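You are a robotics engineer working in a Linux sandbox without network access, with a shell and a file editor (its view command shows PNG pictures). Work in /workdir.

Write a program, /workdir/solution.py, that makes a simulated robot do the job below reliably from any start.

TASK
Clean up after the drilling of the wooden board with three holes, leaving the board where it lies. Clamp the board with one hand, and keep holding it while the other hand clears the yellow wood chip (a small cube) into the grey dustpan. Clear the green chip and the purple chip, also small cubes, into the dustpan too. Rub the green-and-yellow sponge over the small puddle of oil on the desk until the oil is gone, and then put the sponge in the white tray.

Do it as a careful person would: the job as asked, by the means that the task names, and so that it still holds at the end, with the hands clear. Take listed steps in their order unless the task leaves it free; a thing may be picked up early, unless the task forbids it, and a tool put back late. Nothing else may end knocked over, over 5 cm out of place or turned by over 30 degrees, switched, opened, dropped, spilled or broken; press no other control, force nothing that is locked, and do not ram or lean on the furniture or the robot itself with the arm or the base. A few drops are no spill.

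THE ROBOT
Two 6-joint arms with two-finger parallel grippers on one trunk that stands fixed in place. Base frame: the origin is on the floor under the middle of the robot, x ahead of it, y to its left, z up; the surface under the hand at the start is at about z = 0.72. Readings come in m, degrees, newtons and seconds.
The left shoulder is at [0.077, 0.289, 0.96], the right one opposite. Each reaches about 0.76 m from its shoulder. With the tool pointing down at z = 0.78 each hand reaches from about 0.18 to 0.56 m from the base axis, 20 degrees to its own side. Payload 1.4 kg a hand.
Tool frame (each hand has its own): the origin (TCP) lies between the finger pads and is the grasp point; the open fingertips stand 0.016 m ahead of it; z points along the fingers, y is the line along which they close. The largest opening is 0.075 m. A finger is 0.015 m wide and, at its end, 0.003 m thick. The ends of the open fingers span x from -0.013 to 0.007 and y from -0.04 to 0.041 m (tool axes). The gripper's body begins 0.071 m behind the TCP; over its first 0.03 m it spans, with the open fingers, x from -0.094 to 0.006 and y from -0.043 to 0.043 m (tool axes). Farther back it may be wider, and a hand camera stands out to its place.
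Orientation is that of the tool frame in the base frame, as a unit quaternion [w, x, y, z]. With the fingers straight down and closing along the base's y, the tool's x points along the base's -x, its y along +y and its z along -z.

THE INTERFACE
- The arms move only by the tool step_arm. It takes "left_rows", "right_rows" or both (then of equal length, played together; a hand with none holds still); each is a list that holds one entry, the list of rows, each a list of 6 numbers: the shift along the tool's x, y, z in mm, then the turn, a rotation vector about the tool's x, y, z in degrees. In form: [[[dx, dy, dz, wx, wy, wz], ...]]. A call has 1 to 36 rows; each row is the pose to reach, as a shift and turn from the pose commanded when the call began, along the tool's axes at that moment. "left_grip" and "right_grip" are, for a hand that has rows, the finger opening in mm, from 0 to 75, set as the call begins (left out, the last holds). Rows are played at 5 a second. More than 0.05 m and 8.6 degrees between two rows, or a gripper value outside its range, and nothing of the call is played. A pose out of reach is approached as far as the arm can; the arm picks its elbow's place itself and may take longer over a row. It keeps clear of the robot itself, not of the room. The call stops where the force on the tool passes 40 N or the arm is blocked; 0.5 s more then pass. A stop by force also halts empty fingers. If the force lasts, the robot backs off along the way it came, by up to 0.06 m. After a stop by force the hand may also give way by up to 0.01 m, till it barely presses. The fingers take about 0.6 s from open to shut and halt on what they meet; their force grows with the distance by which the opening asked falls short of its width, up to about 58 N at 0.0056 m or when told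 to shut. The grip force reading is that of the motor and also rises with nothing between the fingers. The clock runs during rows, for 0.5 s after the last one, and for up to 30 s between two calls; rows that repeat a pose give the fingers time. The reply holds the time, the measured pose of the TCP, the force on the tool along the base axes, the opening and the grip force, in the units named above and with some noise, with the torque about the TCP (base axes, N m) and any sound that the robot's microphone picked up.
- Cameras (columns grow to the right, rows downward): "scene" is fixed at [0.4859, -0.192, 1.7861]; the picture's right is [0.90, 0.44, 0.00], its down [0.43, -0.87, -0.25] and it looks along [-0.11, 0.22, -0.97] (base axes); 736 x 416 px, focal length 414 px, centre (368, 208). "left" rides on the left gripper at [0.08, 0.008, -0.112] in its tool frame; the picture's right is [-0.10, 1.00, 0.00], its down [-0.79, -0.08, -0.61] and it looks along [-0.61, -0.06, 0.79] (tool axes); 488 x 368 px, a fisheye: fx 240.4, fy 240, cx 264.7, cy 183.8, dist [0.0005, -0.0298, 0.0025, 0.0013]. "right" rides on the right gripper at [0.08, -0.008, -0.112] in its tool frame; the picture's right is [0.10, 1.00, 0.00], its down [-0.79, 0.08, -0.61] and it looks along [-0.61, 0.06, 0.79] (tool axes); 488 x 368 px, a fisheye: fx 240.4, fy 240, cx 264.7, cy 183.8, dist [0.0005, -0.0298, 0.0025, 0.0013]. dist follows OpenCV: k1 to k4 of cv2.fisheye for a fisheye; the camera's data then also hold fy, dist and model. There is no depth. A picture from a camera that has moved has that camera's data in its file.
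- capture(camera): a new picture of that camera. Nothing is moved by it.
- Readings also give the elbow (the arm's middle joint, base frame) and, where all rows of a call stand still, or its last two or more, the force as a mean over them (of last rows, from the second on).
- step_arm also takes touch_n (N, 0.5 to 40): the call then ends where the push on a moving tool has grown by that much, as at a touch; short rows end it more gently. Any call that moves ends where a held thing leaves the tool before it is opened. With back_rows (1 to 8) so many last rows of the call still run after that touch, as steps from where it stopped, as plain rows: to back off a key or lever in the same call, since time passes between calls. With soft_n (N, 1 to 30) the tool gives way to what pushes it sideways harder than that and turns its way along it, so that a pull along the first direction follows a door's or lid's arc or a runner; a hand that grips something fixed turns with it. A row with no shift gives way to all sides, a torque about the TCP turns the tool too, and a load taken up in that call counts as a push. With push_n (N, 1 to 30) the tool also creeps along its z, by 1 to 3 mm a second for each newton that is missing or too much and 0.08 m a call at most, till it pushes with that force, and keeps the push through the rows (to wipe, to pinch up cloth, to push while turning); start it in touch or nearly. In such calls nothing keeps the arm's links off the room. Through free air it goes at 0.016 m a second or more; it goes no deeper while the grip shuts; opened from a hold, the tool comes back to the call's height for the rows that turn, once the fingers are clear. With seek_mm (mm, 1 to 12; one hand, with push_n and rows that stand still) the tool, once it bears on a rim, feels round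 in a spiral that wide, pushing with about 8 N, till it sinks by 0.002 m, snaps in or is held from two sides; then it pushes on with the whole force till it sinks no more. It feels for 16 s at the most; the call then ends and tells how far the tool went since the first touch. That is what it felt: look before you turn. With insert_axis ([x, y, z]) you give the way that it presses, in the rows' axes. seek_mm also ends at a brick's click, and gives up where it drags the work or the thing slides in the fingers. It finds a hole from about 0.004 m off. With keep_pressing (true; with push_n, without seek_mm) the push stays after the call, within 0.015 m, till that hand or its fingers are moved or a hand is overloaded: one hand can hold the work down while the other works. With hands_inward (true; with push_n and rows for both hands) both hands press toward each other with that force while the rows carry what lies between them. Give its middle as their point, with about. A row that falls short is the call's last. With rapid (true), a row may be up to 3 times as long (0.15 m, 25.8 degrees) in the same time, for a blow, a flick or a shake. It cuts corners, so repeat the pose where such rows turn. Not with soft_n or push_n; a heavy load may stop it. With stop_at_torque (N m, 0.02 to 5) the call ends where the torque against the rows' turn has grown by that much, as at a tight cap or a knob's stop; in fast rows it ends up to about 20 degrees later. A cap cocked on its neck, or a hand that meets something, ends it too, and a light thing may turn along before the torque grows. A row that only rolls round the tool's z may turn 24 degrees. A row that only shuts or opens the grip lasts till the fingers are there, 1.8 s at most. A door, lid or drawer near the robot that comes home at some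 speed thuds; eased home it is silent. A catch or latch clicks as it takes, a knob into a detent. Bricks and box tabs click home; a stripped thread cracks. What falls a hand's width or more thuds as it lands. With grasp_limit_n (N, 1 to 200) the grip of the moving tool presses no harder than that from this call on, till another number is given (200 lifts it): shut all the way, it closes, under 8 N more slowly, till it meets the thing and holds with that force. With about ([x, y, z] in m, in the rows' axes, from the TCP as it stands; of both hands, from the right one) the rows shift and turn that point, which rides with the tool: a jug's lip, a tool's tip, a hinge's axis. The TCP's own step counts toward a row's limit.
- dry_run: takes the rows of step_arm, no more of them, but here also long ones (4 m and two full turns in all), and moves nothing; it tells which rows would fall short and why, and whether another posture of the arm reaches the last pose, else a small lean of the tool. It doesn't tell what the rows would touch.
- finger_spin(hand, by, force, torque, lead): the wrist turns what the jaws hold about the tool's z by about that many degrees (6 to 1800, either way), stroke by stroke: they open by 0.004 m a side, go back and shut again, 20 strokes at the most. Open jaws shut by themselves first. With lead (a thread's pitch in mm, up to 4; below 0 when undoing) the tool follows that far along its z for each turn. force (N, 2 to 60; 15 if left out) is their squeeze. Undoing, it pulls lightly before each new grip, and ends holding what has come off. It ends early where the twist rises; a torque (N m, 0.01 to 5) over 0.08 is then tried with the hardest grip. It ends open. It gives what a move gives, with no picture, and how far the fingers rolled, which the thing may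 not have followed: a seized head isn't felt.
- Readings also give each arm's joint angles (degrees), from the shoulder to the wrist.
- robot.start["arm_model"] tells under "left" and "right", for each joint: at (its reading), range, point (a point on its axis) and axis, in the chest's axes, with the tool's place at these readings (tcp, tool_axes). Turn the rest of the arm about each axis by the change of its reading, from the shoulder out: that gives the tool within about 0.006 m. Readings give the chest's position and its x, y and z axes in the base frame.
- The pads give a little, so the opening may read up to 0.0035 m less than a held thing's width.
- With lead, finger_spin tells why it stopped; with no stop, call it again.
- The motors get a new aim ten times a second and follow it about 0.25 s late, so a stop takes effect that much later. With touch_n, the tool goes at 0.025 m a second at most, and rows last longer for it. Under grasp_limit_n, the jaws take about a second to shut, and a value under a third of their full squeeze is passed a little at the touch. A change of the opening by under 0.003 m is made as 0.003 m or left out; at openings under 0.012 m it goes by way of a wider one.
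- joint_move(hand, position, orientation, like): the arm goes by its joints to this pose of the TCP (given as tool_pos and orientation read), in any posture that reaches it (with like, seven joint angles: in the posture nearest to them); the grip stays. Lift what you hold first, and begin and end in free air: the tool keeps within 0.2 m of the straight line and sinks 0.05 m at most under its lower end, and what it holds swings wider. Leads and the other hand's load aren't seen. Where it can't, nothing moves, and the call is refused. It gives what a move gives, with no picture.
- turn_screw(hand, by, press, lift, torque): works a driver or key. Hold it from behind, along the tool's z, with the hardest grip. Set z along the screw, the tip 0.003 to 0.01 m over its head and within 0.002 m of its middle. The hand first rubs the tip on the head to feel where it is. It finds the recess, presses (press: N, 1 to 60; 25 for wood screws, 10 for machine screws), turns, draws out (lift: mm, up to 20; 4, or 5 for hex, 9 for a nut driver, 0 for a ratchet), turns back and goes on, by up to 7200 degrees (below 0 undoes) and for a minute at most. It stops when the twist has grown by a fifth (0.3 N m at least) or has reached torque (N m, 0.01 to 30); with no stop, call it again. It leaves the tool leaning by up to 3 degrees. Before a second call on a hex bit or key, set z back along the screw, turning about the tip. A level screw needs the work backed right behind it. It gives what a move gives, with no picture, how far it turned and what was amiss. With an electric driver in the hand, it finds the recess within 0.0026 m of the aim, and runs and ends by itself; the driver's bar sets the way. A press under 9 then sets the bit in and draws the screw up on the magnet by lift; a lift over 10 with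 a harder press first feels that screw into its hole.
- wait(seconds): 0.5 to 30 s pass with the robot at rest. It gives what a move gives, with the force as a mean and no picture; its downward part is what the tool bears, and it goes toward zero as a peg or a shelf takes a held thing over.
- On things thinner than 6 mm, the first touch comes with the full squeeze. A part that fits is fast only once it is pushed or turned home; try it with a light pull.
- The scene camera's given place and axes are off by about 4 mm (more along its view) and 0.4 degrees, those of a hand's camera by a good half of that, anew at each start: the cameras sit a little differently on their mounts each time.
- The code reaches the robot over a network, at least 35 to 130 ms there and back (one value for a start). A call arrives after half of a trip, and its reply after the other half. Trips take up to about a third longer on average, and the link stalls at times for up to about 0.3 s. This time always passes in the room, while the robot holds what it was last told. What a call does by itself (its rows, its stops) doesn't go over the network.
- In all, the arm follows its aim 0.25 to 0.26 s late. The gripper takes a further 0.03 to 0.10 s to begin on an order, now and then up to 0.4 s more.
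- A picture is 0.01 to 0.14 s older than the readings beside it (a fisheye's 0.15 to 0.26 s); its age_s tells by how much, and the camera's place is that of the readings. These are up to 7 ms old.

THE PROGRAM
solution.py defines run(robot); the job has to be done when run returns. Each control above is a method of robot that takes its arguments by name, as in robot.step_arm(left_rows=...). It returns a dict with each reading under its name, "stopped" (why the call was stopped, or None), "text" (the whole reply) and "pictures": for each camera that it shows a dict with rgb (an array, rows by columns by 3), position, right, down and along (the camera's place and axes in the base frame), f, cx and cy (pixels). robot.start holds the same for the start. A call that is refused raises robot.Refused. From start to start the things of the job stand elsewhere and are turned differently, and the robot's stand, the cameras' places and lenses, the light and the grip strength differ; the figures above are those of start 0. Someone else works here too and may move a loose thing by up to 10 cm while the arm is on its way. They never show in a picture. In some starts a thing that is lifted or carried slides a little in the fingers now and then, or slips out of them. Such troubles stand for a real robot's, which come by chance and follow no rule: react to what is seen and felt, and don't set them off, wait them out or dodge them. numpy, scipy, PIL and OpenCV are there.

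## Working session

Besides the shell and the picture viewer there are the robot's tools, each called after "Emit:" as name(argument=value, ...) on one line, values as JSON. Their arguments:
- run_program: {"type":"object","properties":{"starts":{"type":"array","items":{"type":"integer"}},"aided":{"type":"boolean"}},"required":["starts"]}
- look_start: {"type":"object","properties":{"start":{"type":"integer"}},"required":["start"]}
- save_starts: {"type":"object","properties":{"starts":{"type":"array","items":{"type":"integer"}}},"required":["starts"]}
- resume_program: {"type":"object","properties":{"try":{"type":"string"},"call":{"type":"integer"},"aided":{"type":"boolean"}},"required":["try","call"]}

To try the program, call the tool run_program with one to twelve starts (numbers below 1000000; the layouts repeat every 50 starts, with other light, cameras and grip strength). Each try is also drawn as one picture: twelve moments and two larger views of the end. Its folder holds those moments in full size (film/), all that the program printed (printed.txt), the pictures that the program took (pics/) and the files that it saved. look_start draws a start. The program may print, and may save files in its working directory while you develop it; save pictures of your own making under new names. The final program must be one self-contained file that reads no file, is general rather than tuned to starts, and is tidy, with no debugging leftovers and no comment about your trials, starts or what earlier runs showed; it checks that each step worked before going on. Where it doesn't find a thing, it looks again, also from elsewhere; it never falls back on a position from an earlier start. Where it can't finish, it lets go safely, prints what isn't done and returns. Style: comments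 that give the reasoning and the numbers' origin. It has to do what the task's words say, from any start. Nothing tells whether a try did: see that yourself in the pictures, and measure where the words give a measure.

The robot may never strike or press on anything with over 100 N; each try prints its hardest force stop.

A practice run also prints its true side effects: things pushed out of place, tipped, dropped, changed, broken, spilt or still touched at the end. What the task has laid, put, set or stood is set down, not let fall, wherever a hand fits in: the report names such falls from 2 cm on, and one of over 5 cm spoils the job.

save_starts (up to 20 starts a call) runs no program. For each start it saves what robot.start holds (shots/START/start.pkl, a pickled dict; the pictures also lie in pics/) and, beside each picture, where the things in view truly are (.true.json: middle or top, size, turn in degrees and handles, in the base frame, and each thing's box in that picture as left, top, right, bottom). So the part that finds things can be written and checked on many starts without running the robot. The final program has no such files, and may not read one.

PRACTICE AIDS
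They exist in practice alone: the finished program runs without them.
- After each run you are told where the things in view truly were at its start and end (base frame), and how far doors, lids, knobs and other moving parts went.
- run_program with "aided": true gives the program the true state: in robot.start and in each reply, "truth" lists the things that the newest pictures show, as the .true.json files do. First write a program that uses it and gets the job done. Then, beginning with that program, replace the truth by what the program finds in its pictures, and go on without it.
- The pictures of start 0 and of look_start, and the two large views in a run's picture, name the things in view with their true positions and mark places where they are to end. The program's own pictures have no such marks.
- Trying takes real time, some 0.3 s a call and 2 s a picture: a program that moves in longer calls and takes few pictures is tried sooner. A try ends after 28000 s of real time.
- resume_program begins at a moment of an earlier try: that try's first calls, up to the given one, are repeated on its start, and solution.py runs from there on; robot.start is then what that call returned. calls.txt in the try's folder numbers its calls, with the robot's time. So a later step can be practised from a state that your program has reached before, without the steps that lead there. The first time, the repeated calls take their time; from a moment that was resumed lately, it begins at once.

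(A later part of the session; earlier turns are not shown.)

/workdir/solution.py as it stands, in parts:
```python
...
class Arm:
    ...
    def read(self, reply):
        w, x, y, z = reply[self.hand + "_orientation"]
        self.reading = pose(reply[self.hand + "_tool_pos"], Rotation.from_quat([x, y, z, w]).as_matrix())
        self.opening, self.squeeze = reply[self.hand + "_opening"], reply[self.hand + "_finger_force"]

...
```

Emit:
run_program(starts=[720,725,704,706,702,712,718,731,727,707])

```text
start 720: the program ran to its end; ended at 288 s after 148 calls; force stops 0; side effects: none; picture: runs/047_start720/film.png
truly, at the start (base frame, m): fitting board middle [0.502, -0.045, 0.733], turned -55.0 degrees; yellow block middle [0.445, -0.085, 0.761], turned -10.0 degrees; dustpan top [0.448, 0.221, 0.725], turned -9.0 degrees; green block middle [0.22, -0.003, 0.735], turned 80.0 degrees; purple block middle [0.652, 0.013, 0.735], turned -176.0 degrees; sponge middle [0.437, -0.269, 0.736]; tray top [0.285, -0.275, 0.724], turned 130.0 degrees; sorting tray middle [0.285, -0.275, 0.736], turned 130.0 degrees; dustpan middle [0.411, 0.227, 0.752], turned -9.0 degrees
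truly, at the end (base frame, m): fitting board middle [0.5, -0.046, 0.733], turned -56.0 degrees; yellow block middle [0.461, 0.218, 0.739], turned 152.0 degrees; dustpan top [0.452, 0.221, 0.725], turned -9.0 degrees; green block middle [0.453, 0.165, 0.739], turned 169.0 degrees; purple block middle [0.465, 0.271, 0.739], turned -105.0 degrees; sponge middle [0.285, -0.273, 0.74]; tray top [0.285, -0.275, 0.724], turned 130.0 degrees; sorting tray middle [0.285, -0.275, 0.736], turned 130.0 degrees; USB cable middle [0.261, 0.66, 0.722]; USB cable connector middle [0.266, 0.67, 0.723], turned 0.0 degrees; dustpan middle [0.414, 0.227, 0.752], turned -9.0 degrees; ream of paper middle [0.57, 0.57, 0.746], turned 170.0 degrees
truly, parts that move: top black filing cabinet drawer slides from 0 (shut) to 415 (open) mm: 0 at the start, 0 to 0 on the way, 0 at the end
Setback: the hand on the board is in the way
The job is done.

start 725: the program ran to its end; ended at 340 s after 183 calls; force stops 0; side effects: none; picture: runs/047_start725/film.png
truly, at the start (base frame, m): fitting board middle [0.647, -0.16, 0.733], turned -84.0 degrees; yellow block middle [0.577, -0.168, 0.761], turned -39.0 degrees; dustpan top [0.589, 0.166, 0.725], turned -1.0 degrees; green block middle [0.4, -0.009, 0.735], turned -158.0 degrees; purple block middle [0.664, -0.04, 0.735], turned 88.0 degrees; sponge middle [0.653, -0.314, 0.736]; tray top [0.417, -0.279, 0.724], turned -80.0 degrees; sorting tray middle [0.417, -0.279, 0.736], turned -80.0 degrees; dustpan middle [0.551, 0.167, 0.752], turned -1.0 degrees
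truly, at the end (base frame, m): fitting board middle [0.647, -0.16, 0.733], turned -84.0 degrees; yellow block middle [0.588, 0.159, 0.739], turned 28.0 degrees; dustpan top [0.586, 0.162, 0.725], turned -1.0 degrees; green block middle [0.588, 0.231, 0.739], turned 119.0 degrees; purple block middle [0.563, 0.095, 0.739], turned -149.0 degrees; sponge middle [0.414, -0.277, 0.74]; tray top [0.417, -0.279, 0.724], turned -80.0 degrees; USB cable middle [0.361, 0.61, 0.722]; USB cable connector middle [0.366, 0.619, 0.723], turned 0.0 degrees; USB cable connector middle [0.307, 0.668, 0.723], turned 180.0 degrees; sorting tray middle [0.417, -0.279, 0.736], turned -80.0 degrees
truly, parts that move: top black filing cabinet drawer slides from 0 (shut) to 415 (open) mm: 0 at the start, 0 to 0 on the way, 0 at the end; pedestal top drawer slides from 0 (shut) to 400 (open) mm: 0 at the start, 0 to 0 on the way, 0 at the end
Setback: as the right hand sees the board, it can't get there this way
The job is done.

start 704: the program ran to its end; ended at 284 s after 147 calls; force stops 0; side effects: none; picture: runs/047_start704/film.png
truly, at the start (base frame, m): fitting board middle [0.481, 0.057, 0.733], turned -81.0 degrees; yellow block middle [0.412, 0.046, 0.761], turned -36.0 degrees; dustpan top [0.548, 0.325, 0.725], turned 179.0 degrees; green block middle [0.269, 0.084, 0.735], turned -35.0 degrees; purple block middle [0.647, 0.106, 0.735], turned -110.0 degrees; sponge middle [0.542, -0.134, 0.736]; tray top [0.283, -0.216, 0.724], turned 84.0 degrees; sorting tray middle [0.283, -0.216, 0.736], turned 84.0 degrees; dustpan middle [0.586, 0.324, 0.752], turned 179.0 degrees
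truly, at the end (base frame, m): fitting board middle [0.479, 0.055, 0.733], turned -82.0 degrees; yellow block middle [0.548, 0.326, 0.739], turned 0.0 degrees; dustpan top [0.548, 0.326, 0.725], turned 179.0 degrees; green block middle [0.547, 0.257, 0.739], turned 165.0 degrees; purple block middle [0.551, 0.385, 0.739], turned -16.0 degrees; sponge middle [0.286, -0.209, 0.74]; tray top [0.283, -0.216, 0.724], turned 84.0 degrees; USB cable middle [0.26, 0.71, 0.722]; USB cable connector middle [0.266, 0.72, 0.723], turned 0.0 degrees; sorting tray middle [0.283, -0.216, 0.736], turned 84.0 degrees; USB cable connector middle [0.207, 0.768, 0.723], turned -180.0 degrees; dustpan middle [0.586, 0.325, 0.752], turned 179.0 degrees; ream of paper middle [0.57, 0.62, 0.746], turned 170.0 degrees
truly, parts that move: top black filing cabinet drawer slides from 0 (shut) to 415 (open) mm: 0 at the start, 0 to 0 on the way, 0 at the end; pedestal top drawer slides from 0 (shut) to 400 (open) mm: 0 at the start, 0 to 0 on the way, 0 at the end
Setback: the hand on the board is in the way
The job is done.

start 706: the program ran to its end; ended at 283 s after 145 calls; force stops 0; side effects: none; picture: runs/047_start706/film.png
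truly, at the start (base frame, m): fitting board middle [0.484, -0.173, 0.733], turned -17.0 degrees; yellow block middle [0.463, -0.24, 0.761], turned 28.0 degrees; dustpan top [0.515, 0.22, 0.725], turned -175.0 degrees; green block middle [0.45, 0.034, 0.735], turned 125.0 degrees; purple block middle [0.556, 0.041, 0.735], turned 91.0 degrees; sponge middle [0.487, -0.327, 0.736]; tray top [0.332, -0.264, 0.724], turned 77.0 degrees; sorting tray middle [0.332, -0.264, 0.736], turned 77.0 degrees; dustpan middle [0.553, 0.224, 0.752], turned -175.0 degrees
truly, at the end (base frame, m): fitting board middle [0.484, -0.175, 0.733], turned -18.0 degrees; yellow block middle [0.516, 0.227, 0.739], turned 61.0 degrees; dustpan top [0.516, 0.22, 0.725], turned -175.0 degrees; green block middle [0.505, 0.171, 0.739], turned -105.0 degrees; purple block middle [0.513, 0.277, 0.739], turned 151.0 degrees; sponge middle [0.337, -0.266, 0.74]; tray top [0.332, -0.264, 0.724], turned 77.0 degrees; sorting tray middle [0.332, -0.264, 0.736], turned 77.0 degrees; USB cable middle [0.311, 0.66, 0.722]; USB cable connector middle [0.316, 0.67, 0.723], turned 0.0 degrees; USB cable connector middle [0.257, 0.718, 0.723], turned 180.0 degrees; dustpan middle [0.553, 0.223, 0.752], turned -175.0 degrees; ream of paper middle [0.62, 0.57, 0.746], turned 170.0 degrees
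truly, parts that move: top black filing cabinet drawer slides from 0 (shut) to 415 (open) mm: 0 at the start, 0 to 0 on the way, 0 at the end
Setback: the hand on the board is in the way
The job is done.

start 702: the program ran to its end; ended at 326 s after 160 calls; force stops 0; side effects: none; picture: runs/047_start702/film.png
truly, at the start (base frame, m): fitting board middle [0.499, -0.118, 0.733], turned -28.0 degrees; yellow block middle [0.466, -0.18, 0.761], turned 17.0 degrees; dustpan top [0.611, 0.159, 0.725], turned 0.0 degrees; green block middle [0.303, -0.041, 0.735], turned -114.0 degrees; purple block middle [0.606, -0.088, 0.735], turned 68.0 degrees; sponge middle [0.57, -0.378, 0.736]; tray top [0.334, -0.315, 0.724], turned 91.0 degrees; sorting tray middle [0.334, -0.315, 0.736], turned 91.0 degrees; dustpan middle [0.573, 0.158, 0.752], turned 0.0 degrees
truly, at the end (base frame, m): fitting board middle [0.496, -0.117, 0.733], turned -27.0 degrees; yellow block middle [0.612, 0.16, 0.739], turned 123.0 degrees; dustpan top [0.611, 0.159, 0.725], turned 0.0 degrees; green block middle [0.589, 0.231, 0.739], turned -59.0 degrees; purple block middle [0.607, 0.087, 0.739], turned 93.0 degrees; sponge middle [0.331, -0.306, 0.74]; tray top [0.334, -0.315, 0.724], turned 91.0 degrees; USB cable middle [0.311, 0.61, 0.722]; sorting tray middle [0.334, -0.315, 0.736], turned 91.0 degrees; USB cable connector middle [0.316, 0.62, 0.723], turned 0.0 degrees; ream of paper middle [0.62, 0.52, 0.746], turned 170.0 degrees
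truly, parts that move: top black filing cabinet drawer slides from 0 (shut) to 415 (open) mm: 0 at the start, 0 to 0 on the way, 0 at the end; pedestal top drawer slides from 0 (shut) to 400 (open) mm: 0 at the start, 0 to 0 on the way, 0 at the end
Setback: the hand on the board is in the way
The job is done.

start 712: the program ran to its end; ended at 285 s after 148 calls; force stops 0; side effects: none; picture: runs/047_start712/film.png
truly, at the start (base frame, m): fitting board middle [0.53, -0.043, 0.733], turned 36.0 degrees; yellow block middle [0.571, -0.1, 0.761], turned 81.0 degrees; dustpan top [0.497, 0.214, 0.725], turned 4.0 degrees; green block middle [0.346, -0.001, 0.735], turned -101.0 degrees; purple block middle [0.659, -0.031, 0.735], turned 13.0 degrees; sponge middle [0.534, -0.309, 0.736]; tray top [0.365, -0.254, 0.724], turned -89.0 degrees; sorting tray middle [0.365, -0.254, 0.736], turned -89.0 degrees; dustpan middle [0.459, 0.211, 0.752], turned 4.0 degrees
truly, at the end (base frame, m): fitting board middle [0.531, -0.043, 0.733], turned 36.0 degrees; yellow block middle [0.504, 0.212, 0.739], turned -148.0 degrees; dustpan top [0.508, 0.212, 0.725], turned 4.0 degrees; green block middle [0.515, 0.15, 0.739], turned -179.0 degrees; purple block middle [0.501, 0.269, 0.739], turned 75.0 degrees; sponge middle [0.365, -0.257, 0.74]; tray top [0.365, -0.254, 0.724], turned -89.0 degrees; USB cable middle [0.311, 0.66, 0.722]; USB cable connector middle [0.316, 0.67, 0.723], turned 0.0 degrees; sorting tray middle [0.365, -0.254, 0.736], turned -89.0 degrees; dustpan middle [0.47, 0.209, 0.752], turned 4.0 degrees; ream of paper middle [0.62, 0.57, 0.746], turned 170.0 degrees
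truly, parts that move: top black filing cabinet drawer slides from 0 (shut) to 415 (open) mm: 0 at the start, 0 to 0 on the way, 0 at the end
The job is done.

start 718: the program ran to its end; ended at 229 s after 122 calls; force stops 0; side effects: none; picture: runs/047_start718/film.png
truly, at the start (base frame, m): fitting board middle [0.539, -0.042, 0.733], turned -80.0 degrees; yellow block middle [0.47, -0.055, 0.761], turned -35.0 degrees; dustpan top [0.444, 0.281, 0.725], turned 4.0 degrees; green block middle [0.451, 0.071, 0.735], turned -122.0 degrees; purple block middle [0.679, 0.173, 0.735], turned 82.0 degrees; sponge middle [0.573, -0.185, 0.736]; tray top [0.332, -0.19, 0.724], turned -26.0 degrees; sorting tray middle [0.332, -0.19, 0.736], turned -26.0 degrees; dustpan middle [0.406, 0.279, 0.752], turned 4.0 degrees
truly, at the end (base frame, m): fitting board middle [0.538, -0.046, 0.733], turned -77.0 degrees; yellow block middle [0.439, 0.281, 0.739], turned 32.0 degrees; dustpan top [0.443, 0.283, 0.725], turned 3.0 degrees; green block middle [0.443, 0.22, 0.739], turned -31.0 degrees; purple block middle [0.439, 0.357, 0.739], turned 14.0 degrees; sponge middle [0.33, -0.197, 0.74]; tray top [0.332, -0.19, 0.724], turned -26.0 degrees; dustpan middle [0.406, 0.281, 0.752], turned 3.0 degrees; USB cable middle [0.311, 0.71, 0.722]; USB cable connector middle [0.316, 0.72, 0.723], turned 0.0 degrees; sorting tray middle [0.332, -0.19, 0.736], turned -26.0 degrees; USB cable connector middle [0.257, 0.768, 0.723], turned 180.0 degrees; ream of paper middle [0.62, 0.62, 0.746], turned 170.0 degrees
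The job is done.

start 731: the program ran to its end; ended at 244 s after 130 calls; force stops 0; side effects: none; picture: runs/047_start731/film.png
truly, at the start (base frame, m): fitting board middle [0.583, -0.143, 0.733], turned -79.0 degrees; yellow block middle [0.514, -0.157, 0.761], turned -34.0 degrees; dustpan top [0.547, 0.227, 0.725], turned -165.0 degrees; green block middle [0.346, -0.003, 0.735], turned -7.0 degrees; purple block middle [0.599, -0.035, 0.735], turned 79.0 degrees; sponge middle [0.548, -0.273, 0.736]; tray top [0.393, -0.274, 0.724], turned -103.0 degrees; sorting tray middle [0.393, -0.274, 0.736], turned -103.0 degrees; dustpan middle [0.584, 0.237, 0.752], turned -165.0 degrees
truly, at the end (base frame, m): fitting board middle [0.585, -0.144, 0.733], turned -79.0 degrees; yellow block middle [0.547, 0.225, 0.739], turned -45.0 degrees; dustpan top [0.547, 0.226, 0.725], turned -165.0 degrees; green block middle [0.564, 0.166, 0.739], turned 45.0 degrees; purple block middle [0.53, 0.298, 0.739], turned -1.0 degrees; sponge middle [0.389, -0.267, 0.74]; tray top [0.393, -0.274, 0.724], turned -103.0 degrees; USB cable middle [0.361, 0.66, 0.722]; sorting tray middle [0.393, -0.274, 0.736], turned -103.0 degrees; USB cable connector middle [0.366, 0.669, 0.723], turned 0.0 degrees; USB cable connector middle [0.307, 0.718, 0.723], turned 180.0 degrees; dustpan middle [0.584, 0.236, 0.752], turned -165.0 degrees
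truly, parts that move: top black filing cabinet drawer slides from 0 (shut) to 415 (open) mm: 0 at the start, 0 to 0 on the way, 0 at the end
The job is done.

start 727: the program ran to its end; ended at 272 s after 140 calls; force stops 0; side effects: none; picture: runs/047_start727/film.png
truly, at the start (base frame, m): fitting board middle [0.613, -0.053, 0.733], turned -91.0 degrees; yellow block middle [0.543, -0.052, 0.761], turned -46.0 degrees; dustpan top [0.518, 0.274, 0.725], turned 7.0 degrees; green block middle [0.43, 0.057, 0.735], turned -43.0 degrees; purple block middle [0.741, 0.079, 0.735], turned -41.0 degrees; sponge middle [0.612, -0.142, 0.736]; tray top [0.45, -0.214, 0.724], turned 70.0 degrees; dustpan middle [0.481, 0.27, 0.752], turned 7.0 degrees; sorting tray middle [0.45, -0.214, 0.736], turned 70.0 degrees
truly, at the end (base frame, m): fitting board middle [0.614, -0.056, 0.733], turned -91.0 degrees; yellow block middle [0.519, 0.273, 0.739], turned 45.0 degrees; dustpan top [0.519, 0.275, 0.725], turned 7.0 degrees; green block middle [0.51, 0.346, 0.739], turned -89.0 degrees; purple block middle [0.545, 0.221, 0.739], turned -90.0 degrees; sponge middle [0.456, -0.207, 0.74]; tray top [0.45, -0.214, 0.724], turned 70.0 degrees; sorting tray middle [0.45, -0.214, 0.736], turned 70.0 degrees; dustpan middle [0.482, 0.271, 0.752], turned 7.0 degrees
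truly, parts that move: top black filing cabinet drawer slides from 0 (shut) to 415 (open) mm: 0 at the start, 0 to 0 on the way, 0 at the end
The job is done.

start 707: the program ran to its end; ended at 233 s after 124 calls; force stops 0; side effects: none; picture: runs/047_start707/film.png
truly, at the start (base frame, m): fitting board middle [0.539, -0.066, 0.733], turned -83.0 degrees; yellow block middle [0.47, -0.075, 0.761], turned -38.0 degrees; dustpan top [0.584, 0.24, 0.725], turned 6.0 degrees; green block middle [0.328, 0.049, 0.735], turned 131.0 degrees; purple block middle [0.58, 0.057, 0.735], turned 134.0 degrees; sponge middle [0.576, -0.23, 0.736]; tray top [0.342, -0.24, 0.724], turned -25.0 degrees; sorting tray middle [0.342, -0.24, 0.736], turned -25.0 degrees; dustpan middle [0.547, 0.236, 0.752], turned 6.0 degrees
truly, at the end (base frame, m): fitting board middle [0.539, -0.069, 0.733], turned -81.0 degrees; yellow block middle [0.586, 0.242, 0.739], turned -17.0 degrees; dustpan top [0.592, 0.243, 0.725], turned 5.0 degrees; green block middle [0.577, 0.312, 0.739], turned -149.0 degrees; purple block middle [0.592, 0.173, 0.739], turned 133.0 degrees; sponge middle [0.353, -0.241, 0.74]; tray top [0.342, -0.24, 0.724], turned -25.0 degrees; sorting tray middle [0.342, -0.24, 0.736], turned -25.0 degrees; ream of paper middle [0.62, 0.57, 0.746], turned 170.0 degrees
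truly, parts that move: top black filing cabinet drawer slides from 0 (shut) to 415 (open) mm: 0 at the start, 0 to 0 on the way, 0 at the end
The job is done.
```

```bash
cd /workdir && for s in 720 704 706 702; do echo == $s; grep -E "^plan|^##|BEAR|arrived (board|yellow)|sight yellow" runs/047_start$s/log.txt | awk '/green/{exit} {print}' | cut -c1-170; done; grep -c BEAR runs/047*/log.txt; grep -h ^oil runs/047*/log.txt | sort | uniq -c
```

```text
== 720
plan left yellow 9.0 2.6s pick 2.0 [ 0.441 -0.092  0.765] h+3 l55 c0 partner 2.2 [ 0.515 -0.043  0.751] h-55 l0 c10 gap 20
arrived board error [10. -9.  1.]
plan left yellow inf 0.1s None None
## Setback: the hand on the board is in the way
plan left yellow inf 2.5s None None
plan left yellow 9.9 6.7s pick 0.6 [ 0.456 -0.082  0.768] h-103 l40 c0 partner 6.9 [ 0.445 -0.135  0.764] h-50 l0 c50 gap 33
arrived board error [ 2. -8.  3.]
  [27] 59.4 r n0 at [ 0.442 -0.134  0.76 ] BEAR lead [ 0.1  2.8  1.3  6.9 -3.1 -1.6] F [0. 0. 8.] o 0.0 g 39.9  
plan left yellow 3.5 0.1s pick 0.6 [ 0.456 -0.082  0.768] h-103 l40 c0 partner 0.0 [ 0.442 -0.134  0.76 ] h-54 l-4 c49 gap 36
sight yellow [ -9.9 -15.    0. ] 0.5 dz -3.8 tilt [0.7 0.8] share 1.00
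sight yellow [-6.  -0.2  0. ] 1.2 dz -1.4 tilt [0.8 1.1] share 1.00
arrived yellow error [16. 15. -5.]
sight yellow [11.9  4.6  0. ] 5.2 dz 15.4 tilt [1.5 2.5] share 1.00
== 704
plan left yellow 9.9 0.7s pick 0.9 [0.408 0.055 0.765] h-36 l55 c0 partner 3.9 [0.498 0.05  0.751] h+99 l45 c0 gap 19
arrived board error [ 8. -6.  1.]
plan left yellow inf 0.1s None None
## Setback: the hand on the board is in the way
plan left yellow 13.0 0.6s pick 0.8 [0.408 0.054 0.766] h-35 l50 c0 partner 11.9 [0.579 0.062 0.749] h+99 l55 c-10 gap 72
plan left yellow 7.9 2.4s pick 0.6 [0.408 0.054 0.767] h-35 l45 c0 partner 6.9 [0.578 0.041 0.766] h+27 l45 c33 gap 67
arrived board error [ 8. -6. -1.]
plan left yellow 2.0 0.1s pick 0.8 [0.408 0.054 0.766] h-35 l50 c0 partner 0.0 [0.579 0.059 0.75 ] h+97 l54 c-9 gap 73
sight yellow [ 4.4 -7.9  0. ] -2.1 dz 3.9 tilt [-1.  -0.6] share 1.00
sight yellow [-4.1  1.8  0. ] 0.2 dz -1.7 tilt [-0.3  0.5] share 0.98
arrived yellow error [-0.  6.  2.]
sight yellow [10.   3.6  0. ] -0.2 dz -0.7 tilt [-1.  -0.7] share 1.00
== 706
plan left yellow 11.9 3.2s pick 6.3 [ 0.449 -0.228  0.769] h-50 l60 c10 partner 0.1 [ 0.524 -0.129  0.752] h+73 l10 c0 gap 18
arrived board error [ -1. -12.  -6.]
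plan left yellow inf 0.0s None None
## Setback: the hand on the board is in the way
plan left yellow 17.1 5.9s pick 4.9 [ 0.452 -0.231  0.767] h-50 l60 c10 partner 6.9 [ 0.506 -0.088  0.751] h-17 l5 c10 gap 14
plan left yellow 11.7 6.0s pick 1.1 [ 0.457 -0.234  0.766] h-57 l50 c0 partner 6.9 [ 0.484 -0.282  0.764] h-10 l0 c50 gap 37
arrived board error [  1. -12.  -3.]
plan left yellow 13.9 1.5s pick 8.5 [ 0.452 -0.231  0.765] h-50 l65 c10 partner 0.0 [ 0.509 -0.089  0.75 ] h-18 l8 c12 gap 12
sight yellow [ -0.3 -21.6   0. ] 2.3 dz -29.5 tilt [1.9 2.4] share 0.93
sight yellow [-1.1  4.7  0. ] 23.5 dz -0.7 tilt [ 0.3 -0.2] share 0.98
arrived yellow error [  1.  17. -30.]
sight yellow [7.5 0.2 0. ] 0.6 dz 6.6 tilt [-2.5  0.8] share 1.00
== 702
plan left yellow 8.6 3.2s pick 3.0 [ 0.451 -0.178  0.764] h+1 l60 c0 partner 0.3 [ 0.538 -0.087  0.752] h+62 l15 c-10 gap 19
arrived board error [ 2. -4. -2.]
plan left yellow inf 0.1s None None
## Setback: the hand on the board is in the way
plan left yellow 14.8 3.1s pick 3.6 [ 0.446 -0.178  0.767] h+1 l60 c0 partner 6.0 [ 0.543 -0.081  0.752] h+62 l25 c0 gap 20
plan left yellow 9.6 4.0s pick 0.6 [ 0.46  -0.167  0.767] h-74 l45 c0 partner 6.9 [ 0.472 -0.222  0.764] h-30 l0 c50 gap 38
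arrived board error [ 3. -6. -3.]
plan left yellow inf 0.1s None None
plan left yellow 15.5 3.7s pick 3.6 [ 0.446 -0.178  0.767] h+1 l60 c0 partner 6.0 [ 0.543 -0.081  0.752] h+62 l25 c0 gap 20
plan left yellow 9.8 3.0s pick 0.6 [ 0.46  -0.167  0.767] h-74 l45 c0 partner 6.9 [ 0.472 -0.222  0.764] h-30 l0 c50 gap 38
arrived board error [-1.  2. -5.]
  [41] 88.7 r n0 at [ 0.474 -0.226  0.756] BEAR lead [ 0.2  1.7  0.6  2.  -4.1 -1.3] F [ 2. -0.  3.] o 0.0 g 41.2  
plan left yellow 2.5 0.1s pick 0.6 [ 0.46  -0.167  0.767] h-74 l45 c0 partner 0.0 [ 0.474 -0.226  0.756] h-28 l4 c49 gap 42
sight yellow [ 4.1 -6.7  0. ] 3.4 dz 6.3 tilt [-0.3 -1.1] share 1.00
sight yellow [-0.8  0.6  0. ] -0.2 dz -3.5 tilt [ 0.9 -0.5] share 1.00
arrived yellow error [-3.  6.  3.]
sight yellow [6.1 3.5 0. ] 4.0 dz 2.4 tilt [ 0.6 -0.2] share 1.00
runs/047_start702/log.txt:1
runs/047_start704/log.txt:0
runs/047_start706/log.txt:0
runs/047_start707/log.txt:0
runs/047_start712/log.txt:0
runs/047_start718/log.txt:0
runs/047_start720/log.txt:1
runs/047_start725/log.txt:1
runs/047_start727/log.txt:0
runs/047_start731/log.txt:0
     20 oil 0 open 1.00 0
```

```bash
cd /workdir && cat devsrc/trouble.py; grep -l "has been moved\|has lost" runs/*/printed.txt | wc -l; grep -H "has been moved\|has lost" runs/04*/printed.txt | cut -c1-120
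```

```text
# ---- DEV ONLY: emulated troubles
_T = {}


def _setup(robot):
    rng = np.random.default_rng(int(np.asarray(robot.start["pictures"]["scene"]["rgb"]).sum()))
    _T.update(rng=rng, move=list(rng.choice(["board", "green", "purple", "sponge", "pan", "tray"], 2, replace=False)),
              slip=list(rng.choice(["yellow", "green", "purple", "sponge"], 2, replace=False, p=[.3, .15, .15, .4])), skip=int(rng.integers(0, 4)))
    print("TROUBLE plan", _T["move"], _T["slip"])


def _corrupt(job, name):
    if name not in _T["move"] or name not in job.things:
        return
    _T["move"].remove(name)
    rng = _T["rng"]
    rest = {k: v for k, v in job.things.items() if k != name and not (name == "board" and k == "yellow") and not (name == "pan" and v[2] > DESK)}
    for _ in range(200):
        a = rng.random() * 6.283
        d = np.r_[rng.uniform(0.03, 0.1) * np.array([np.cos(a), np.sin(a)]), 0, rng.normal() * 0.2]
        p = job.things[name] + d
        pts = np.linspace(HULL[name][:, None], HULL[name][None], 6).reshape(-1, 3) * [1, 1, 0]
        if distances(np.c_[apply(placed(p), pts), np.zeros(len(pts))], boxes_of(rest) + list(job.clutter)).min() > 0.025 \
                and 0.3 < p[0] < 0.62 and -0.32 < p[1] < 0.33:
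            M = placed(p) @ inv(placed(job.things[name]))
            for k in set(job.things) - set(rest):
                job.things[k] = np.r_[apply(M, job.things[k][:3])[:2], job.things[k][2], job.things[k][3] + d[3]]
            print("TROUBLE moved", name, d.round(3))
            return


def _before_choose(job, name, *a):
    _corrupt(job, "board" if name == "yellow" else name)
    if name in CHIPS and _T["rng"].random() < 0.5:
        _corrupt(job, "pan")


_wrap(Job, "choose", None, _before_choose)
_wrap(Job, "stow_sponge", None, lambda job: _corrupt(job, "tray"))
_follow = Arm.follow


def _slipping(arm, poses, opening=None, gain=1.0):
    import sys
    if arm.load in _T["slip"] and sys._getframe(1).f_code.co_name == "travel" and len(poses) > 3:
        if arm.load == "sponge" and _T["skip"] > 0:
            _T["skip"] -= 1
        else:
            _T["slip"].remove(arm.load)
            k = int(_T["rng"].integers(1, len(poses) - 1))
            _follow(arm, poses[:k], opening, gain)
            print("TROUBLE slip", arm.load, arm.at[:3, 3].round(3))
            arm.step(np.zeros((3, 6)), 0.075 if arm.load == "sponge" else 0.045)
            arm.step(np.zeros((3, 6)), ACROSS if arm.load == "sponge" else 0.0)
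            poses = poses[k:]
    return _follow(arm, poses, opening, gain)


Arm.follow = _slipping


def run(robot):
    _setup(robot)
    Job(_Robot(robot)).run()
35
runs/042_start556/printed.txt:Setback: the yellow has been moved
runs/042_start570/printed.txt:Setback: the yellow has been moved
runs/042_start575/printed.txt:Setback: the yellow has been moved
runs/046_start670/printed.txt:Setback: the yellow has been moved
runs/046_start675/printed.txt:Setback: the yellow has been moved
```

```bash
cd /workdir && cat src/*.py devsrc/trouble.py > solution.py && python -c "import ast;ast.parse(open('solution.py').read())"
```

```text
(no output)
```

Emit:
run_program(starts=[700,701,705,708,709,710,711,714,715,716])

```text
start 700: the program ran to its end; ended at 277 s after 145 calls; force stops 0; side effects: none; picture: runs/048_start700/film.png
truly, at the start (base frame, m): fitting board middle [0.551, -0.111, 0.733], turned 114.0 degrees; yellow block middle [0.615, -0.082, 0.761], turned 159.0 degrees; dustpan top [0.487, 0.274, 0.725], turned -8.0 degrees; green block middle [0.287, 0.014, 0.735], turned 118.0 degrees; purple block middle [0.643, 0.032, 0.735], turned 80.0 degrees; sponge middle [0.528, -0.28, 0.736]; tray top [0.348, -0.279, 0.724], turned 75.0 degrees; sorting tray middle [0.348, -0.279, 0.736], turned 75.0 degrees; dustpan middle [0.45, 0.279, 0.752], turned -8.0 degrees
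truly, at the end (base frame, m): fitting board middle [0.551, -0.111, 0.733], turned 114.0 degrees; yellow block middle [0.54, 0.192, 0.739], turned -155.0 degrees; dustpan top [0.487, 0.274, 0.725], turned -8.0 degrees; green block middle [0.481, 0.271, 0.739], turned -120.0 degrees; purple block middle [0.51, 0.311, 0.739], turned 151.0 degrees; sponge middle [0.352, -0.278, 0.74]; tray top [0.348, -0.279, 0.724], turned 75.0 degrees; USB cable middle [0.311, 0.66, 0.722]; sorting tray middle [0.348, -0.279, 0.736], turned 75.0 degrees; USB cable connector middle [0.316, 0.67, 0.723], turned 0.0 degrees; USB cable connector middle [0.257, 0.718, 0.723], turned 180.0 degrees; dustpan middle [0.449, 0.28, 0.752], turned -8.0 degrees; ream of paper middle [0.62, 0.57, 0.746], turned 170.0 degrees
truly, parts that move: top black filing cabinet drawer slides from 0 (shut) to 415 (open) mm: 0 at the start, 0 to 0 on the way, 0 at the end
TROUBLE plan [np.str_('tray'), np.str_('green')] [np.str_('sponge'), np.str_('yellow')]
TROUBLE slip yellow [0.541 0.191 0.825]
Setback: the left hand has lost the yellow
TROUBLE moved green [0.038 0.036 0.    0.215]
Setback: the green has been moved
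TROUBLE slip sponge [ 0.413 -0.075  0.821]
Setback: the right hand has lost the sponge
TROUBLE moved tray [-0.019  0.026  0.    -0.111]
The job is done.

start 701: the program ran to its end; ended at 361 s after 177 calls; force stops 0; side effects: none; picture: runs/048_start701/film.png
truly, at the start (base frame, m): fitting board middle [0.48, 0.01, 0.733], turned 180.0 degrees; yellow block middle [0.48, 0.08, 0.761], turned -135.0 degrees; dustpan top [0.525, 0.286, 0.725], turned -164.0 degrees; green block middle [0.387, 0.086, 0.735], turned 26.0 degrees; purple block middle [0.548, 0.071, 0.735], turned -125.0 degrees; sponge middle [0.593, -0.066, 0.736]; tray top [0.309, -0.205, 0.724], turned -94.0 degrees; sorting tray middle [0.309, -0.205, 0.736], turned -94.0 degrees; dustpan middle [0.562, 0.297, 0.752], turned -164.0 degrees
truly, at the end (base frame, m): fitting board middle [0.48, 0.01, 0.733], turned 180.0 degrees; yellow block middle [0.524, 0.285, 0.739], turned -75.0 degrees; dustpan top [0.525, 0.285, 0.725], turned -163.0 degrees; green block middle [0.546, 0.227, 0.739], turned -163.0 degrees; purple block middle [0.508, 0.349, 0.739], turned -136.0 degrees; sponge middle [0.31, -0.207, 0.74]; tray top [0.309, -0.205, 0.724], turned -94.0 degrees; USB cable middle [0.311, 0.71, 0.722]; sorting tray middle [0.309, -0.205, 0.736], turned -94.0 degrees; USB cable connector middle [0.316, 0.72, 0.723], turned 0.0 degrees; USB cable connector middle [0.257, 0.768, 0.723], turned 180.0 degrees; dustpan middle [0.562, 0.296, 0.752], turned -163.0 degrees; ream of paper middle [0.62, 0.62, 0.746], turned 170.0 degrees
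TROUBLE plan [np.str_('green'), np.str_('board')] [np.str_('green'), np.str_('sponge')]
TROUBLE moved board [-0.035 -0.064  0.     0.5  ]
Setback: the board has been moved
TROUBLE moved green [ 0.002 -0.092  0.     0.145]
Setback: the green has been moved
TROUBLE slip green [0.424 0.13  0.815]
Setback: the left hand has lost the green
TROUBLE slip sponge [ 0.383 -0.055  0.819]
Setback: the right hand has lost the sponge
The job is done.

start 705: the program ran to its end; ended at 303 s after 154 calls; force stops 0; side effects: yellow block was dropped, not set down; picture: runs/048_start705/film.png
truly, at the start (base frame, m): fitting board middle [0.48, -0.04, 0.733], turned 180.0 degrees; yellow block middle [0.48, 0.03, 0.761], turned -135.0 degrees; dustpan top [0.462, 0.221, 0.725], turned -3.0 degrees; green block middle [0.328, 0.015, 0.735], turned 45.0 degrees; purple block middle [0.581, -0.089, 0.735], turned 159.0 degrees; sponge middle [0.534, -0.305, 0.736]; tray top [0.354, -0.264, 0.724], turned -115.0 degrees; sorting tray middle [0.354, -0.264, 0.736], turned -115.0 degrees; dustpan middle [0.424, 0.223, 0.752], turned -3.0 degrees
truly, at the end (base frame, m): fitting board middle [0.48, -0.041, 0.733], turned -180.0 degrees; yellow block middle [0.465, 0.167, 0.739], turned 139.0 degrees; dustpan top [0.462, 0.221, 0.725], turned -3.0 degrees; green block middle [0.464, 0.247, 0.739], turned 91.0 degrees; purple block middle [0.423, 0.202, 0.738], turned 180.0 degrees; sponge middle [0.358, -0.27, 0.74]; tray top [0.354, -0.264, 0.724], turned -115.0 degrees; sorting tray middle [0.354, -0.264, 0.736], turned -115.0 degrees; dustpan middle [0.424, 0.223, 0.752], turned -3.0 degrees; ream of paper middle [0.62, 0.57, 0.746], turned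 170.0 degrees
truly, parts that move: top black filing cabinet drawer slides from 0 (shut) to 415 (open) mm: 0 at the start, 0 to 0 on the way, 0 at the end
TROUBLE plan [np.str_('green'), np.str_('board')] [np.str_('sponge'), np.str_('yellow')]
TROUBLE moved board [-0.058 -0.019  0.     0.193]
Setback: the board has been moved
TROUBLE slip yellow [0.465 0.171 0.849]
Setback: the left hand has lost the yellow
TROUBLE moved green [0.049 0.    0.    0.253]
Setback: the green has been moved
TROUBLE slip sponge [ 0.438 -0.088  0.825]
Setback: the right hand has lost the sponge
The job is done.

start 708: the program ran to its end; ended at 277 s after 142 calls; force stops 0; side effects: yellow block was dropped, not set down; picture: runs/048_start708/film.png
truly, at the start (base frame, m): fitting board middle [0.512, -0.035, 0.733], turned -134.0 degrees; yellow block middle [0.462, 0.014, 0.761], turned -89.0 degrees; dustpan top [0.441, 0.297, 0.725], turned -168.0 degrees; green block middle [0.274, 0.07, 0.735], turned 120.0 degrees; purple block middle [0.631, 0.11, 0.735], turned 31.0 degrees; sponge middle [0.418, -0.277, 0.736]; tray top [0.276, -0.191, 0.724], turned 0.0 degrees; sorting tray middle [0.276, -0.191, 0.736], turned 0.0 degrees; dustpan middle [0.478, 0.305, 0.752], turned -168.0 degrees; eraser middle [0.7, 0.0, 0.726], turned 180.0 degrees
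truly, at the end (base frame, m): fitting board middle [0.51, -0.035, 0.733], turned -134.0 degrees; yellow block middle [0.425, 0.227, 0.739], turned -67.0 degrees; dustpan top [0.44, 0.297, 0.725], turned -168.0 degrees; green block middle [0.441, 0.294, 0.739], turned -89.0 degrees; purple block middle [0.423, 0.37, 0.739], turned -75.0 degrees; sponge middle [0.284, -0.189, 0.74]; tray top [0.276, -0.191, 0.724], turned 0.0 degrees; dustpan middle [0.477, 0.305, 0.752], turned -168.0 degrees; sorting tray middle [0.276, -0.191, 0.736], turned 0.0 degrees; ream of paper middle [0.57, 0.62, 0.746], turned 170.0 degrees
truly, parts that move: top black filing cabinet drawer slides from 0 (shut) to 415 (open) mm: 0 at the start, 0 to 0 on the way, 0 at the end; pedestal top drawer slides from 0 (shut) to 400 (open) mm: 0 at the start, 0 to 0 on the way, 0 at the end
TROUBLE plan [np.str_('tray'), np.str_('green')] [np.str_('sponge'), np.str_('yellow')]
TROUBLE slip yellow [0.451 0.245 0.863]
Setback: the left hand has lost the yellow
TROUBLE moved green [0.039 0.    0.    0.103]
Setback: the green has been moved
TROUBLE slip sponge [ 0.403 -0.03   0.817]
Setback: the right hand has lost the sponge
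TROUBLE moved tray [ 0.031 -0.01   0.    -0.238]
The job is done.

start 709: the program ran to its end; ended at 297 s after 146 calls; force stops 0; side effects: yellow block was dropped, not set down; picture: runs/048_start709/film.png
truly, at the start (base frame, m): fitting board middle [0.471, -0.027, 0.733], turned -175.0 degrees; yellow block middle [0.464, 0.042, 0.761], turned -130.0 degrees; dustpan top [0.444, 0.229, 0.725], turned -175.0 degrees; green block middle [0.359, 0.028, 0.735], turned -122.0 degrees; purple block middle [0.608, -0.009, 0.735], turned 25.0 degrees; sponge middle [0.558, -0.206, 0.736]; tray top [0.282, -0.241, 0.724], turned 41.0 degrees; sorting tray middle [0.282, -0.241, 0.736], turned 41.0 degrees; dustpan middle [0.482, 0.232, 0.752], turned -175.0 degrees; eraser middle [0.7, -0.05, 0.726], turned 180.0 degrees
truly, at the end (base frame, m): fitting board middle [0.471, -0.027, 0.733], turned -175.0 degrees; yellow block middle [0.442, 0.179, 0.739], turned 141.0 degrees; dustpan top [0.449, 0.23, 0.725], turned -176.0 degrees; green block middle [0.454, 0.254, 0.739], turned 180.0 degrees; purple block middle [0.4, 0.291, 0.739], turned 106.0 degrees; sponge middle [0.278, -0.244, 0.74]; tray top [0.282, -0.241, 0.724], turned 41.0 degrees; sorting tray middle [0.282, -0.241, 0.736], turned 41.0 degrees; dustpan middle [0.487, 0.232, 0.752], turned -176.0 degrees; ream of paper middle [0.57, 0.57, 0.746], turned 170.0 degrees
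TROUBLE plan [np.str_('green'), np.str_('sponge')] [np.str_('yellow'), np.str_('sponge')]
TROUBLE slip yellow [0.435 0.183 0.863]
Setback: the left hand has lost the yellow
TROUBLE moved green [-0.052 -0.003  0.     0.221]
Setback: the green has been moved
TROUBLE moved sponge [-0.002 -0.042  0.     0.111]
Setback: the sponge has been moved
TROUBLE slip sponge [ 0.324 -0.073  0.824]
Setback: the right hand has lost the sponge
The job is done.

start 710: the program ran to its end; ended at 295 s after 140 calls; force stops 0; side effects: none; picture: runs/048_start710/film.png
truly, at the start (base frame, m): fitting board middle [0.459, -0.069, 0.733], turned 178.0 degrees; yellow block middle [0.462, 0.001, 0.761], turned -137.0 degrees; dustpan top [0.515, 0.19, 0.725], turned -90.0 degrees; green block middle [0.292, -0.003, 0.735], turned -161.0 degrees; purple block middle [0.6, -0.083, 0.735], turned 0.0 degrees; sponge middle [0.521, -0.256, 0.736]; tray top [0.382, -0.307, 0.724], turned -95.0 degrees; sorting tray middle [0.382, -0.307, 0.736], turned -95.0 degrees; dustpan middle [0.515, 0.228, 0.752], turned -90.0 degrees
truly, at the end (base frame, m): fitting board middle [0.462, -0.069, 0.733], turned 179.0 degrees; yellow block middle [0.494, 0.146, 0.739], turned -26.0 degrees; dustpan top [0.516, 0.193, 0.725], turned -90.0 degrees; green block middle [0.424, 0.128, 0.739], turned 90.0 degrees; purple block middle [0.536, 0.194, 0.739], turned 104.0 degrees; sponge middle [0.385, -0.303, 0.74]; tray top [0.382, -0.307, 0.724], turned -95.0 degrees; sorting tray middle [0.382, -0.307, 0.736], turned -95.0 degrees; ream of paper middle [0.62, 0.57, 0.746], turned 170.0 degrees; dustpan middle [0.516, 0.23, 0.752], turned -90.0 degrees
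truly, parts that move: top black filing cabinet drawer slides from 0 (shut) to 415 (open) mm: 0 at the start, 0 to 0 on the way, 0 at the end
TROUBLE plan [np.str_('sponge'), np.str_('purple')] [np.str_('yellow'), np.str_('green')]
TROUBLE slip yellow [0.512 0.159 0.837]
Setback: the left hand has lost the yellow
TROUBLE slip green [0.476 0.122 0.829]
Setback: the left hand has lost the green
TROUBLE moved purple [-0.008  0.044  0.    -0.096]
Setback: the purple has been moved
TROUBLE moved sponge [ 0.034 -0.012  0.     0.183]
The job is done.

start 711: the program ran to its end; ended at 415 s after 210 calls; force stops 0; side effects: none; picture: runs/048_start711/film.png
truly, at the start (base frame, m): fitting board middle [0.53, -0.09, 0.733], turned 180.0 degrees; yellow block middle [0.53, -0.02, 0.761], turned -135.0 degrees; dustpan top [0.537, 0.156, 0.725], turned 179.0 degrees; green block middle [0.325, -0.022, 0.735], turned -118.0 degrees; purple block middle [0.61, -0.036, 0.735], turned 155.0 degrees; sponge middle [0.521, -0.275, 0.736]; tray top [0.387, -0.338, 0.724], turned -102.0 degrees; sorting tray middle [0.387, -0.338, 0.736], turned -102.0 degrees; dustpan middle [0.575, 0.155, 0.752], turned 179.0 degrees
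truly, at the end (base frame, m): fitting board middle [0.53, -0.09, 0.733], turned 180.0 degrees; yellow block middle [0.538, 0.155, 0.739], turned -29.0 degrees; dustpan top [0.537, 0.156, 0.725], turned 179.0 degrees; green block middle [0.542, 0.22, 0.739], turned 75.0 degrees; purple block middle [0.54, 0.102, 0.739], turned -1.0 degrees; sponge middle [0.383, -0.352, 0.74]; tray top [0.387, -0.338, 0.724], turned -102.0 degrees; sorting tray middle [0.387, -0.338, 0.736], turned -102.0 degrees; USB cable middle [0.361, 0.61, 0.722]; USB cable connector middle [0.366, 0.619, 0.723], turned 0.0 degrees; USB cable connector middle [0.307, 0.668, 0.723], turned 180.0 degrees
truly, parts that move: top black filing cabinet drawer slides from 0 (shut) to 415 (open) mm: 0 at the start, 0 to 0 on the way, 0 at the end
TROUBLE plan [np.str_('pan'), np.str_('purple')] [np.str_('sponge'), np.str_('purple')]
TROUBLE moved purple [ 0.011 -0.036  0.    -0.043]
TROUBLE moved pan [ 0.06   0.016  0.    -0.225]
Setback: the purple has been moved
TROUBLE slip purple [0.523 0.049 0.879]
Setback: the right hand has lost the purple
TROUBLE slip sponge [0.436 0.018 0.838]
Setback: the right hand has lost the sponge
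Setback: the right hand doesn't see the sponge
Setback: the right hand has missed the sponge
The job is done.

start 714: the program ran to its end; ended at 402 s after 204 calls; force stops 1, the hardest at 40 N; side effects: none; picture: runs/048_start714/film.png
truly, at the start (base frame, m): fitting board middle [0.47, -0.039, 0.733], turned 177.0 degrees; yellow block middle [0.474, 0.031, 0.761], turned -138.0 degrees; dustpan top [0.443, 0.247, 0.725], turned -166.0 degrees; green block middle [0.295, 0.02, 0.735], turned 83.0 degrees; purple block middle [0.603, 0.027, 0.735], turned 3.0 degrees; sponge middle [0.618, -0.273, 0.736]; tray top [0.332, -0.258, 0.724], turned 42.0 degrees; sorting tray middle [0.332, -0.258, 0.736], turned 42.0 degrees; dustpan middle [0.48, 0.256, 0.752], turned -166.0 degrees
truly, at the end (base frame, m): fitting board middle [0.471, -0.039, 0.733], turned 177.0 degrees; yellow block middle [0.446, 0.259, 0.739], turned -149.0 degrees; dustpan top [0.443, 0.247, 0.725], turned -166.0 degrees; green block middle [0.454, 0.211, 0.739], turned 105.0 degrees; purple block middle [0.43, 0.317, 0.739], turned -90.0 degrees; sponge middle [0.332, -0.255, 0.74]; tray top [0.332, -0.258, 0.724], turned 42.0 degrees; sorting tray middle [0.332, -0.258, 0.736], turned 42.0 degrees; dustpan middle [0.48, 0.256, 0.752], turned -166.0 degrees; ream of paper middle [0.62, 0.57, 0.746], turned 170.0 degrees
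truly, parts that move: top black filing cabinet drawer slides from 0 (shut) to 415 (open) mm: 0 at the start, 0 to 0 on the way, 0 at the end; pedestal top drawer slides from 0 (shut) to 400 (open) mm: 0 at the start, 0 to 0 on the way, 0 at the end
TROUBLE plan [np.str_('green'), np.str_('purple')] [np.str_('green'), np.str_('sponge')]
TROUBLE moved green [ 0.063  0.016  0.    -0.144]
Setback: the green has been moved
TROUBLE slip green [0.3   0.011 0.811]
Setback: the left hand has lost the green
TROUBLE moved purple [-0.032  0.037  0.     0.136]
Setback: the purple has been moved
Setback: the left arm was stopped: stopped in row 4 (left hand): the force on the tool passed its limit at 40 N (the readings are from after the stop); the commanded pose is now the measured one
TROUBLE slip sponge [ 0.397 -0.098  0.822]
Setback: the right hand has lost the sponge
The job is done.

start 715: the program ran to its end; ended at 286 s after 146 calls; force stops 0; side effects: green block was dropped, not set down; picture: runs/048_start715/film.png
truly, at the start (base frame, m): fitting board middle [0.449, -0.043, 0.733], turned -176.0 degrees; yellow block middle [0.444, 0.027, 0.761], turned -131.0 degrees; dustpan top [0.379, 0.223, 0.725], turned 175.0 degrees; green block middle [0.332, 0.031, 0.735], turned 94.0 degrees; purple block middle [0.553, -0.016, 0.735], turned 8.0 degrees; sponge middle [0.513, -0.224, 0.736]; tray top [0.311, -0.234, 0.724], turned 86.0 degrees; dustpan middle [0.417, 0.22, 0.752], turned 175.0 degrees; sorting tray middle [0.311, -0.234, 0.736], turned 86.0 degrees
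truly, at the end (base frame, m): fitting board middle [0.446, -0.043, 0.733], turned -176.0 degrees; yellow block middle [0.384, 0.222, 0.739], turned 136.0 degrees; dustpan top [0.378, 0.222, 0.725], turned 175.0 degrees; green block middle [0.378, 0.175, 0.739], turned 102.0 degrees; purple block middle [0.387, 0.281, 0.739], turned 138.0 degrees; sponge middle [0.312, -0.22, 0.74]; tray top [0.311, -0.234, 0.724], turned 86.0 degrees; USB cable middle [0.261, 0.66, 0.722]; USB cable connector middle [0.266, 0.67, 0.723], turned 0.0 degrees; sorting tray middle [0.311, -0.234, 0.736], turned 86.0 degrees; dustpan middle [0.416, 0.219, 0.752], turned 175.0 degrees; USB cable connector middle [0.207, 0.718, 0.723], turned 180.0 degrees; ream of paper middle [0.57, 0.57, 0.746], turned 170.0 degrees
TROUBLE plan [np.str_('sponge'), np.str_('purple')] [np.str_('yellow'), np.str_('green')]
TROUBLE slip yellow [0.44  0.039 0.863]
Setback: the left hand has lost the yellow
TROUBLE slip green [0.404 0.178 0.875]
Setback: the left hand has lost the green
TROUBLE moved purple [-0.017 -0.034  0.     0.026]
TROUBLE moved sponge [ 0.025 -0.053  0.     0.119]
Setback: the sponge has been moved
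The job is done.

start 716: the program ran to its end; ended at 341 s after 175 calls; force stops 0; side effects: none; picture: runs/048_start716/film.png
truly, at the start (base frame, m): fitting board middle [0.48, 0.01, 0.733], turned 180.0 degrees; yellow block middle [0.48, 0.08, 0.761], turned -135.0 degrees; dustpan top [0.48, 0.25, 0.725], turned 0.0 degrees; green block middle [0.396, 0.049, 0.735], turned -146.0 degrees; purple block middle [0.639, -0.033, 0.735], turned 95.0 degrees; sponge middle [0.487, -0.18, 0.736]; tray top [0.333, -0.181, 0.724], turned -23.0 degrees; sorting tray middle [0.333, -0.181, 0.736], turned -23.0 degrees; dustpan middle [0.442, 0.25, 0.752], turned 0.0 degrees
truly, at the end (base frame, m): fitting board middle [0.482, 0.009, 0.733], turned 179.0 degrees; yellow block middle [0.473, 0.156, 0.739], turned -119.0 degrees; dustpan top [0.482, 0.25, 0.725], turned 0.0 degrees; green block middle [0.49, 0.254, 0.739], turned 148.0 degrees; purple block middle [0.482, 0.318, 0.739], turned -91.0 degrees; sponge middle [0.328, -0.178, 0.74]; tray top [0.333, -0.181, 0.724], turned -23.0 degrees; USB cable middle [0.311, 0.71, 0.722]; USB cable connector middle [0.316, 0.72, 0.723], turned 0.0 degrees; sorting tray middle [0.333, -0.181, 0.736], turned -23.0 degrees; dustpan middle [0.444, 0.25, 0.752], turned 0.0 degrees; USB cable connector middle [0.257, 0.768, 0.723], turned 180.0 degrees; ream of paper middle [0.62, 0.62, 0.746], turned 170.0 degrees
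TROUBLE plan [np.str_('purple'), np.str_('board')] [np.str_('sponge'), np.str_('yellow')]
TROUBLE moved board [ 0.084 -0.035  0.     0.127]
Setback: the board has been moved
TROUBLE slip yellow [0.483 0.16  0.842]
Setback: the left hand has lost the yellow
TROUBLE moved purple [-0.077 -0.027  0.    -0.185]
Setback: the purple has been moved
TROUBLE slip sponge [ 0.388 -0.066  0.829]
Setback: the right hand has lost the sponge
The job is done.
```

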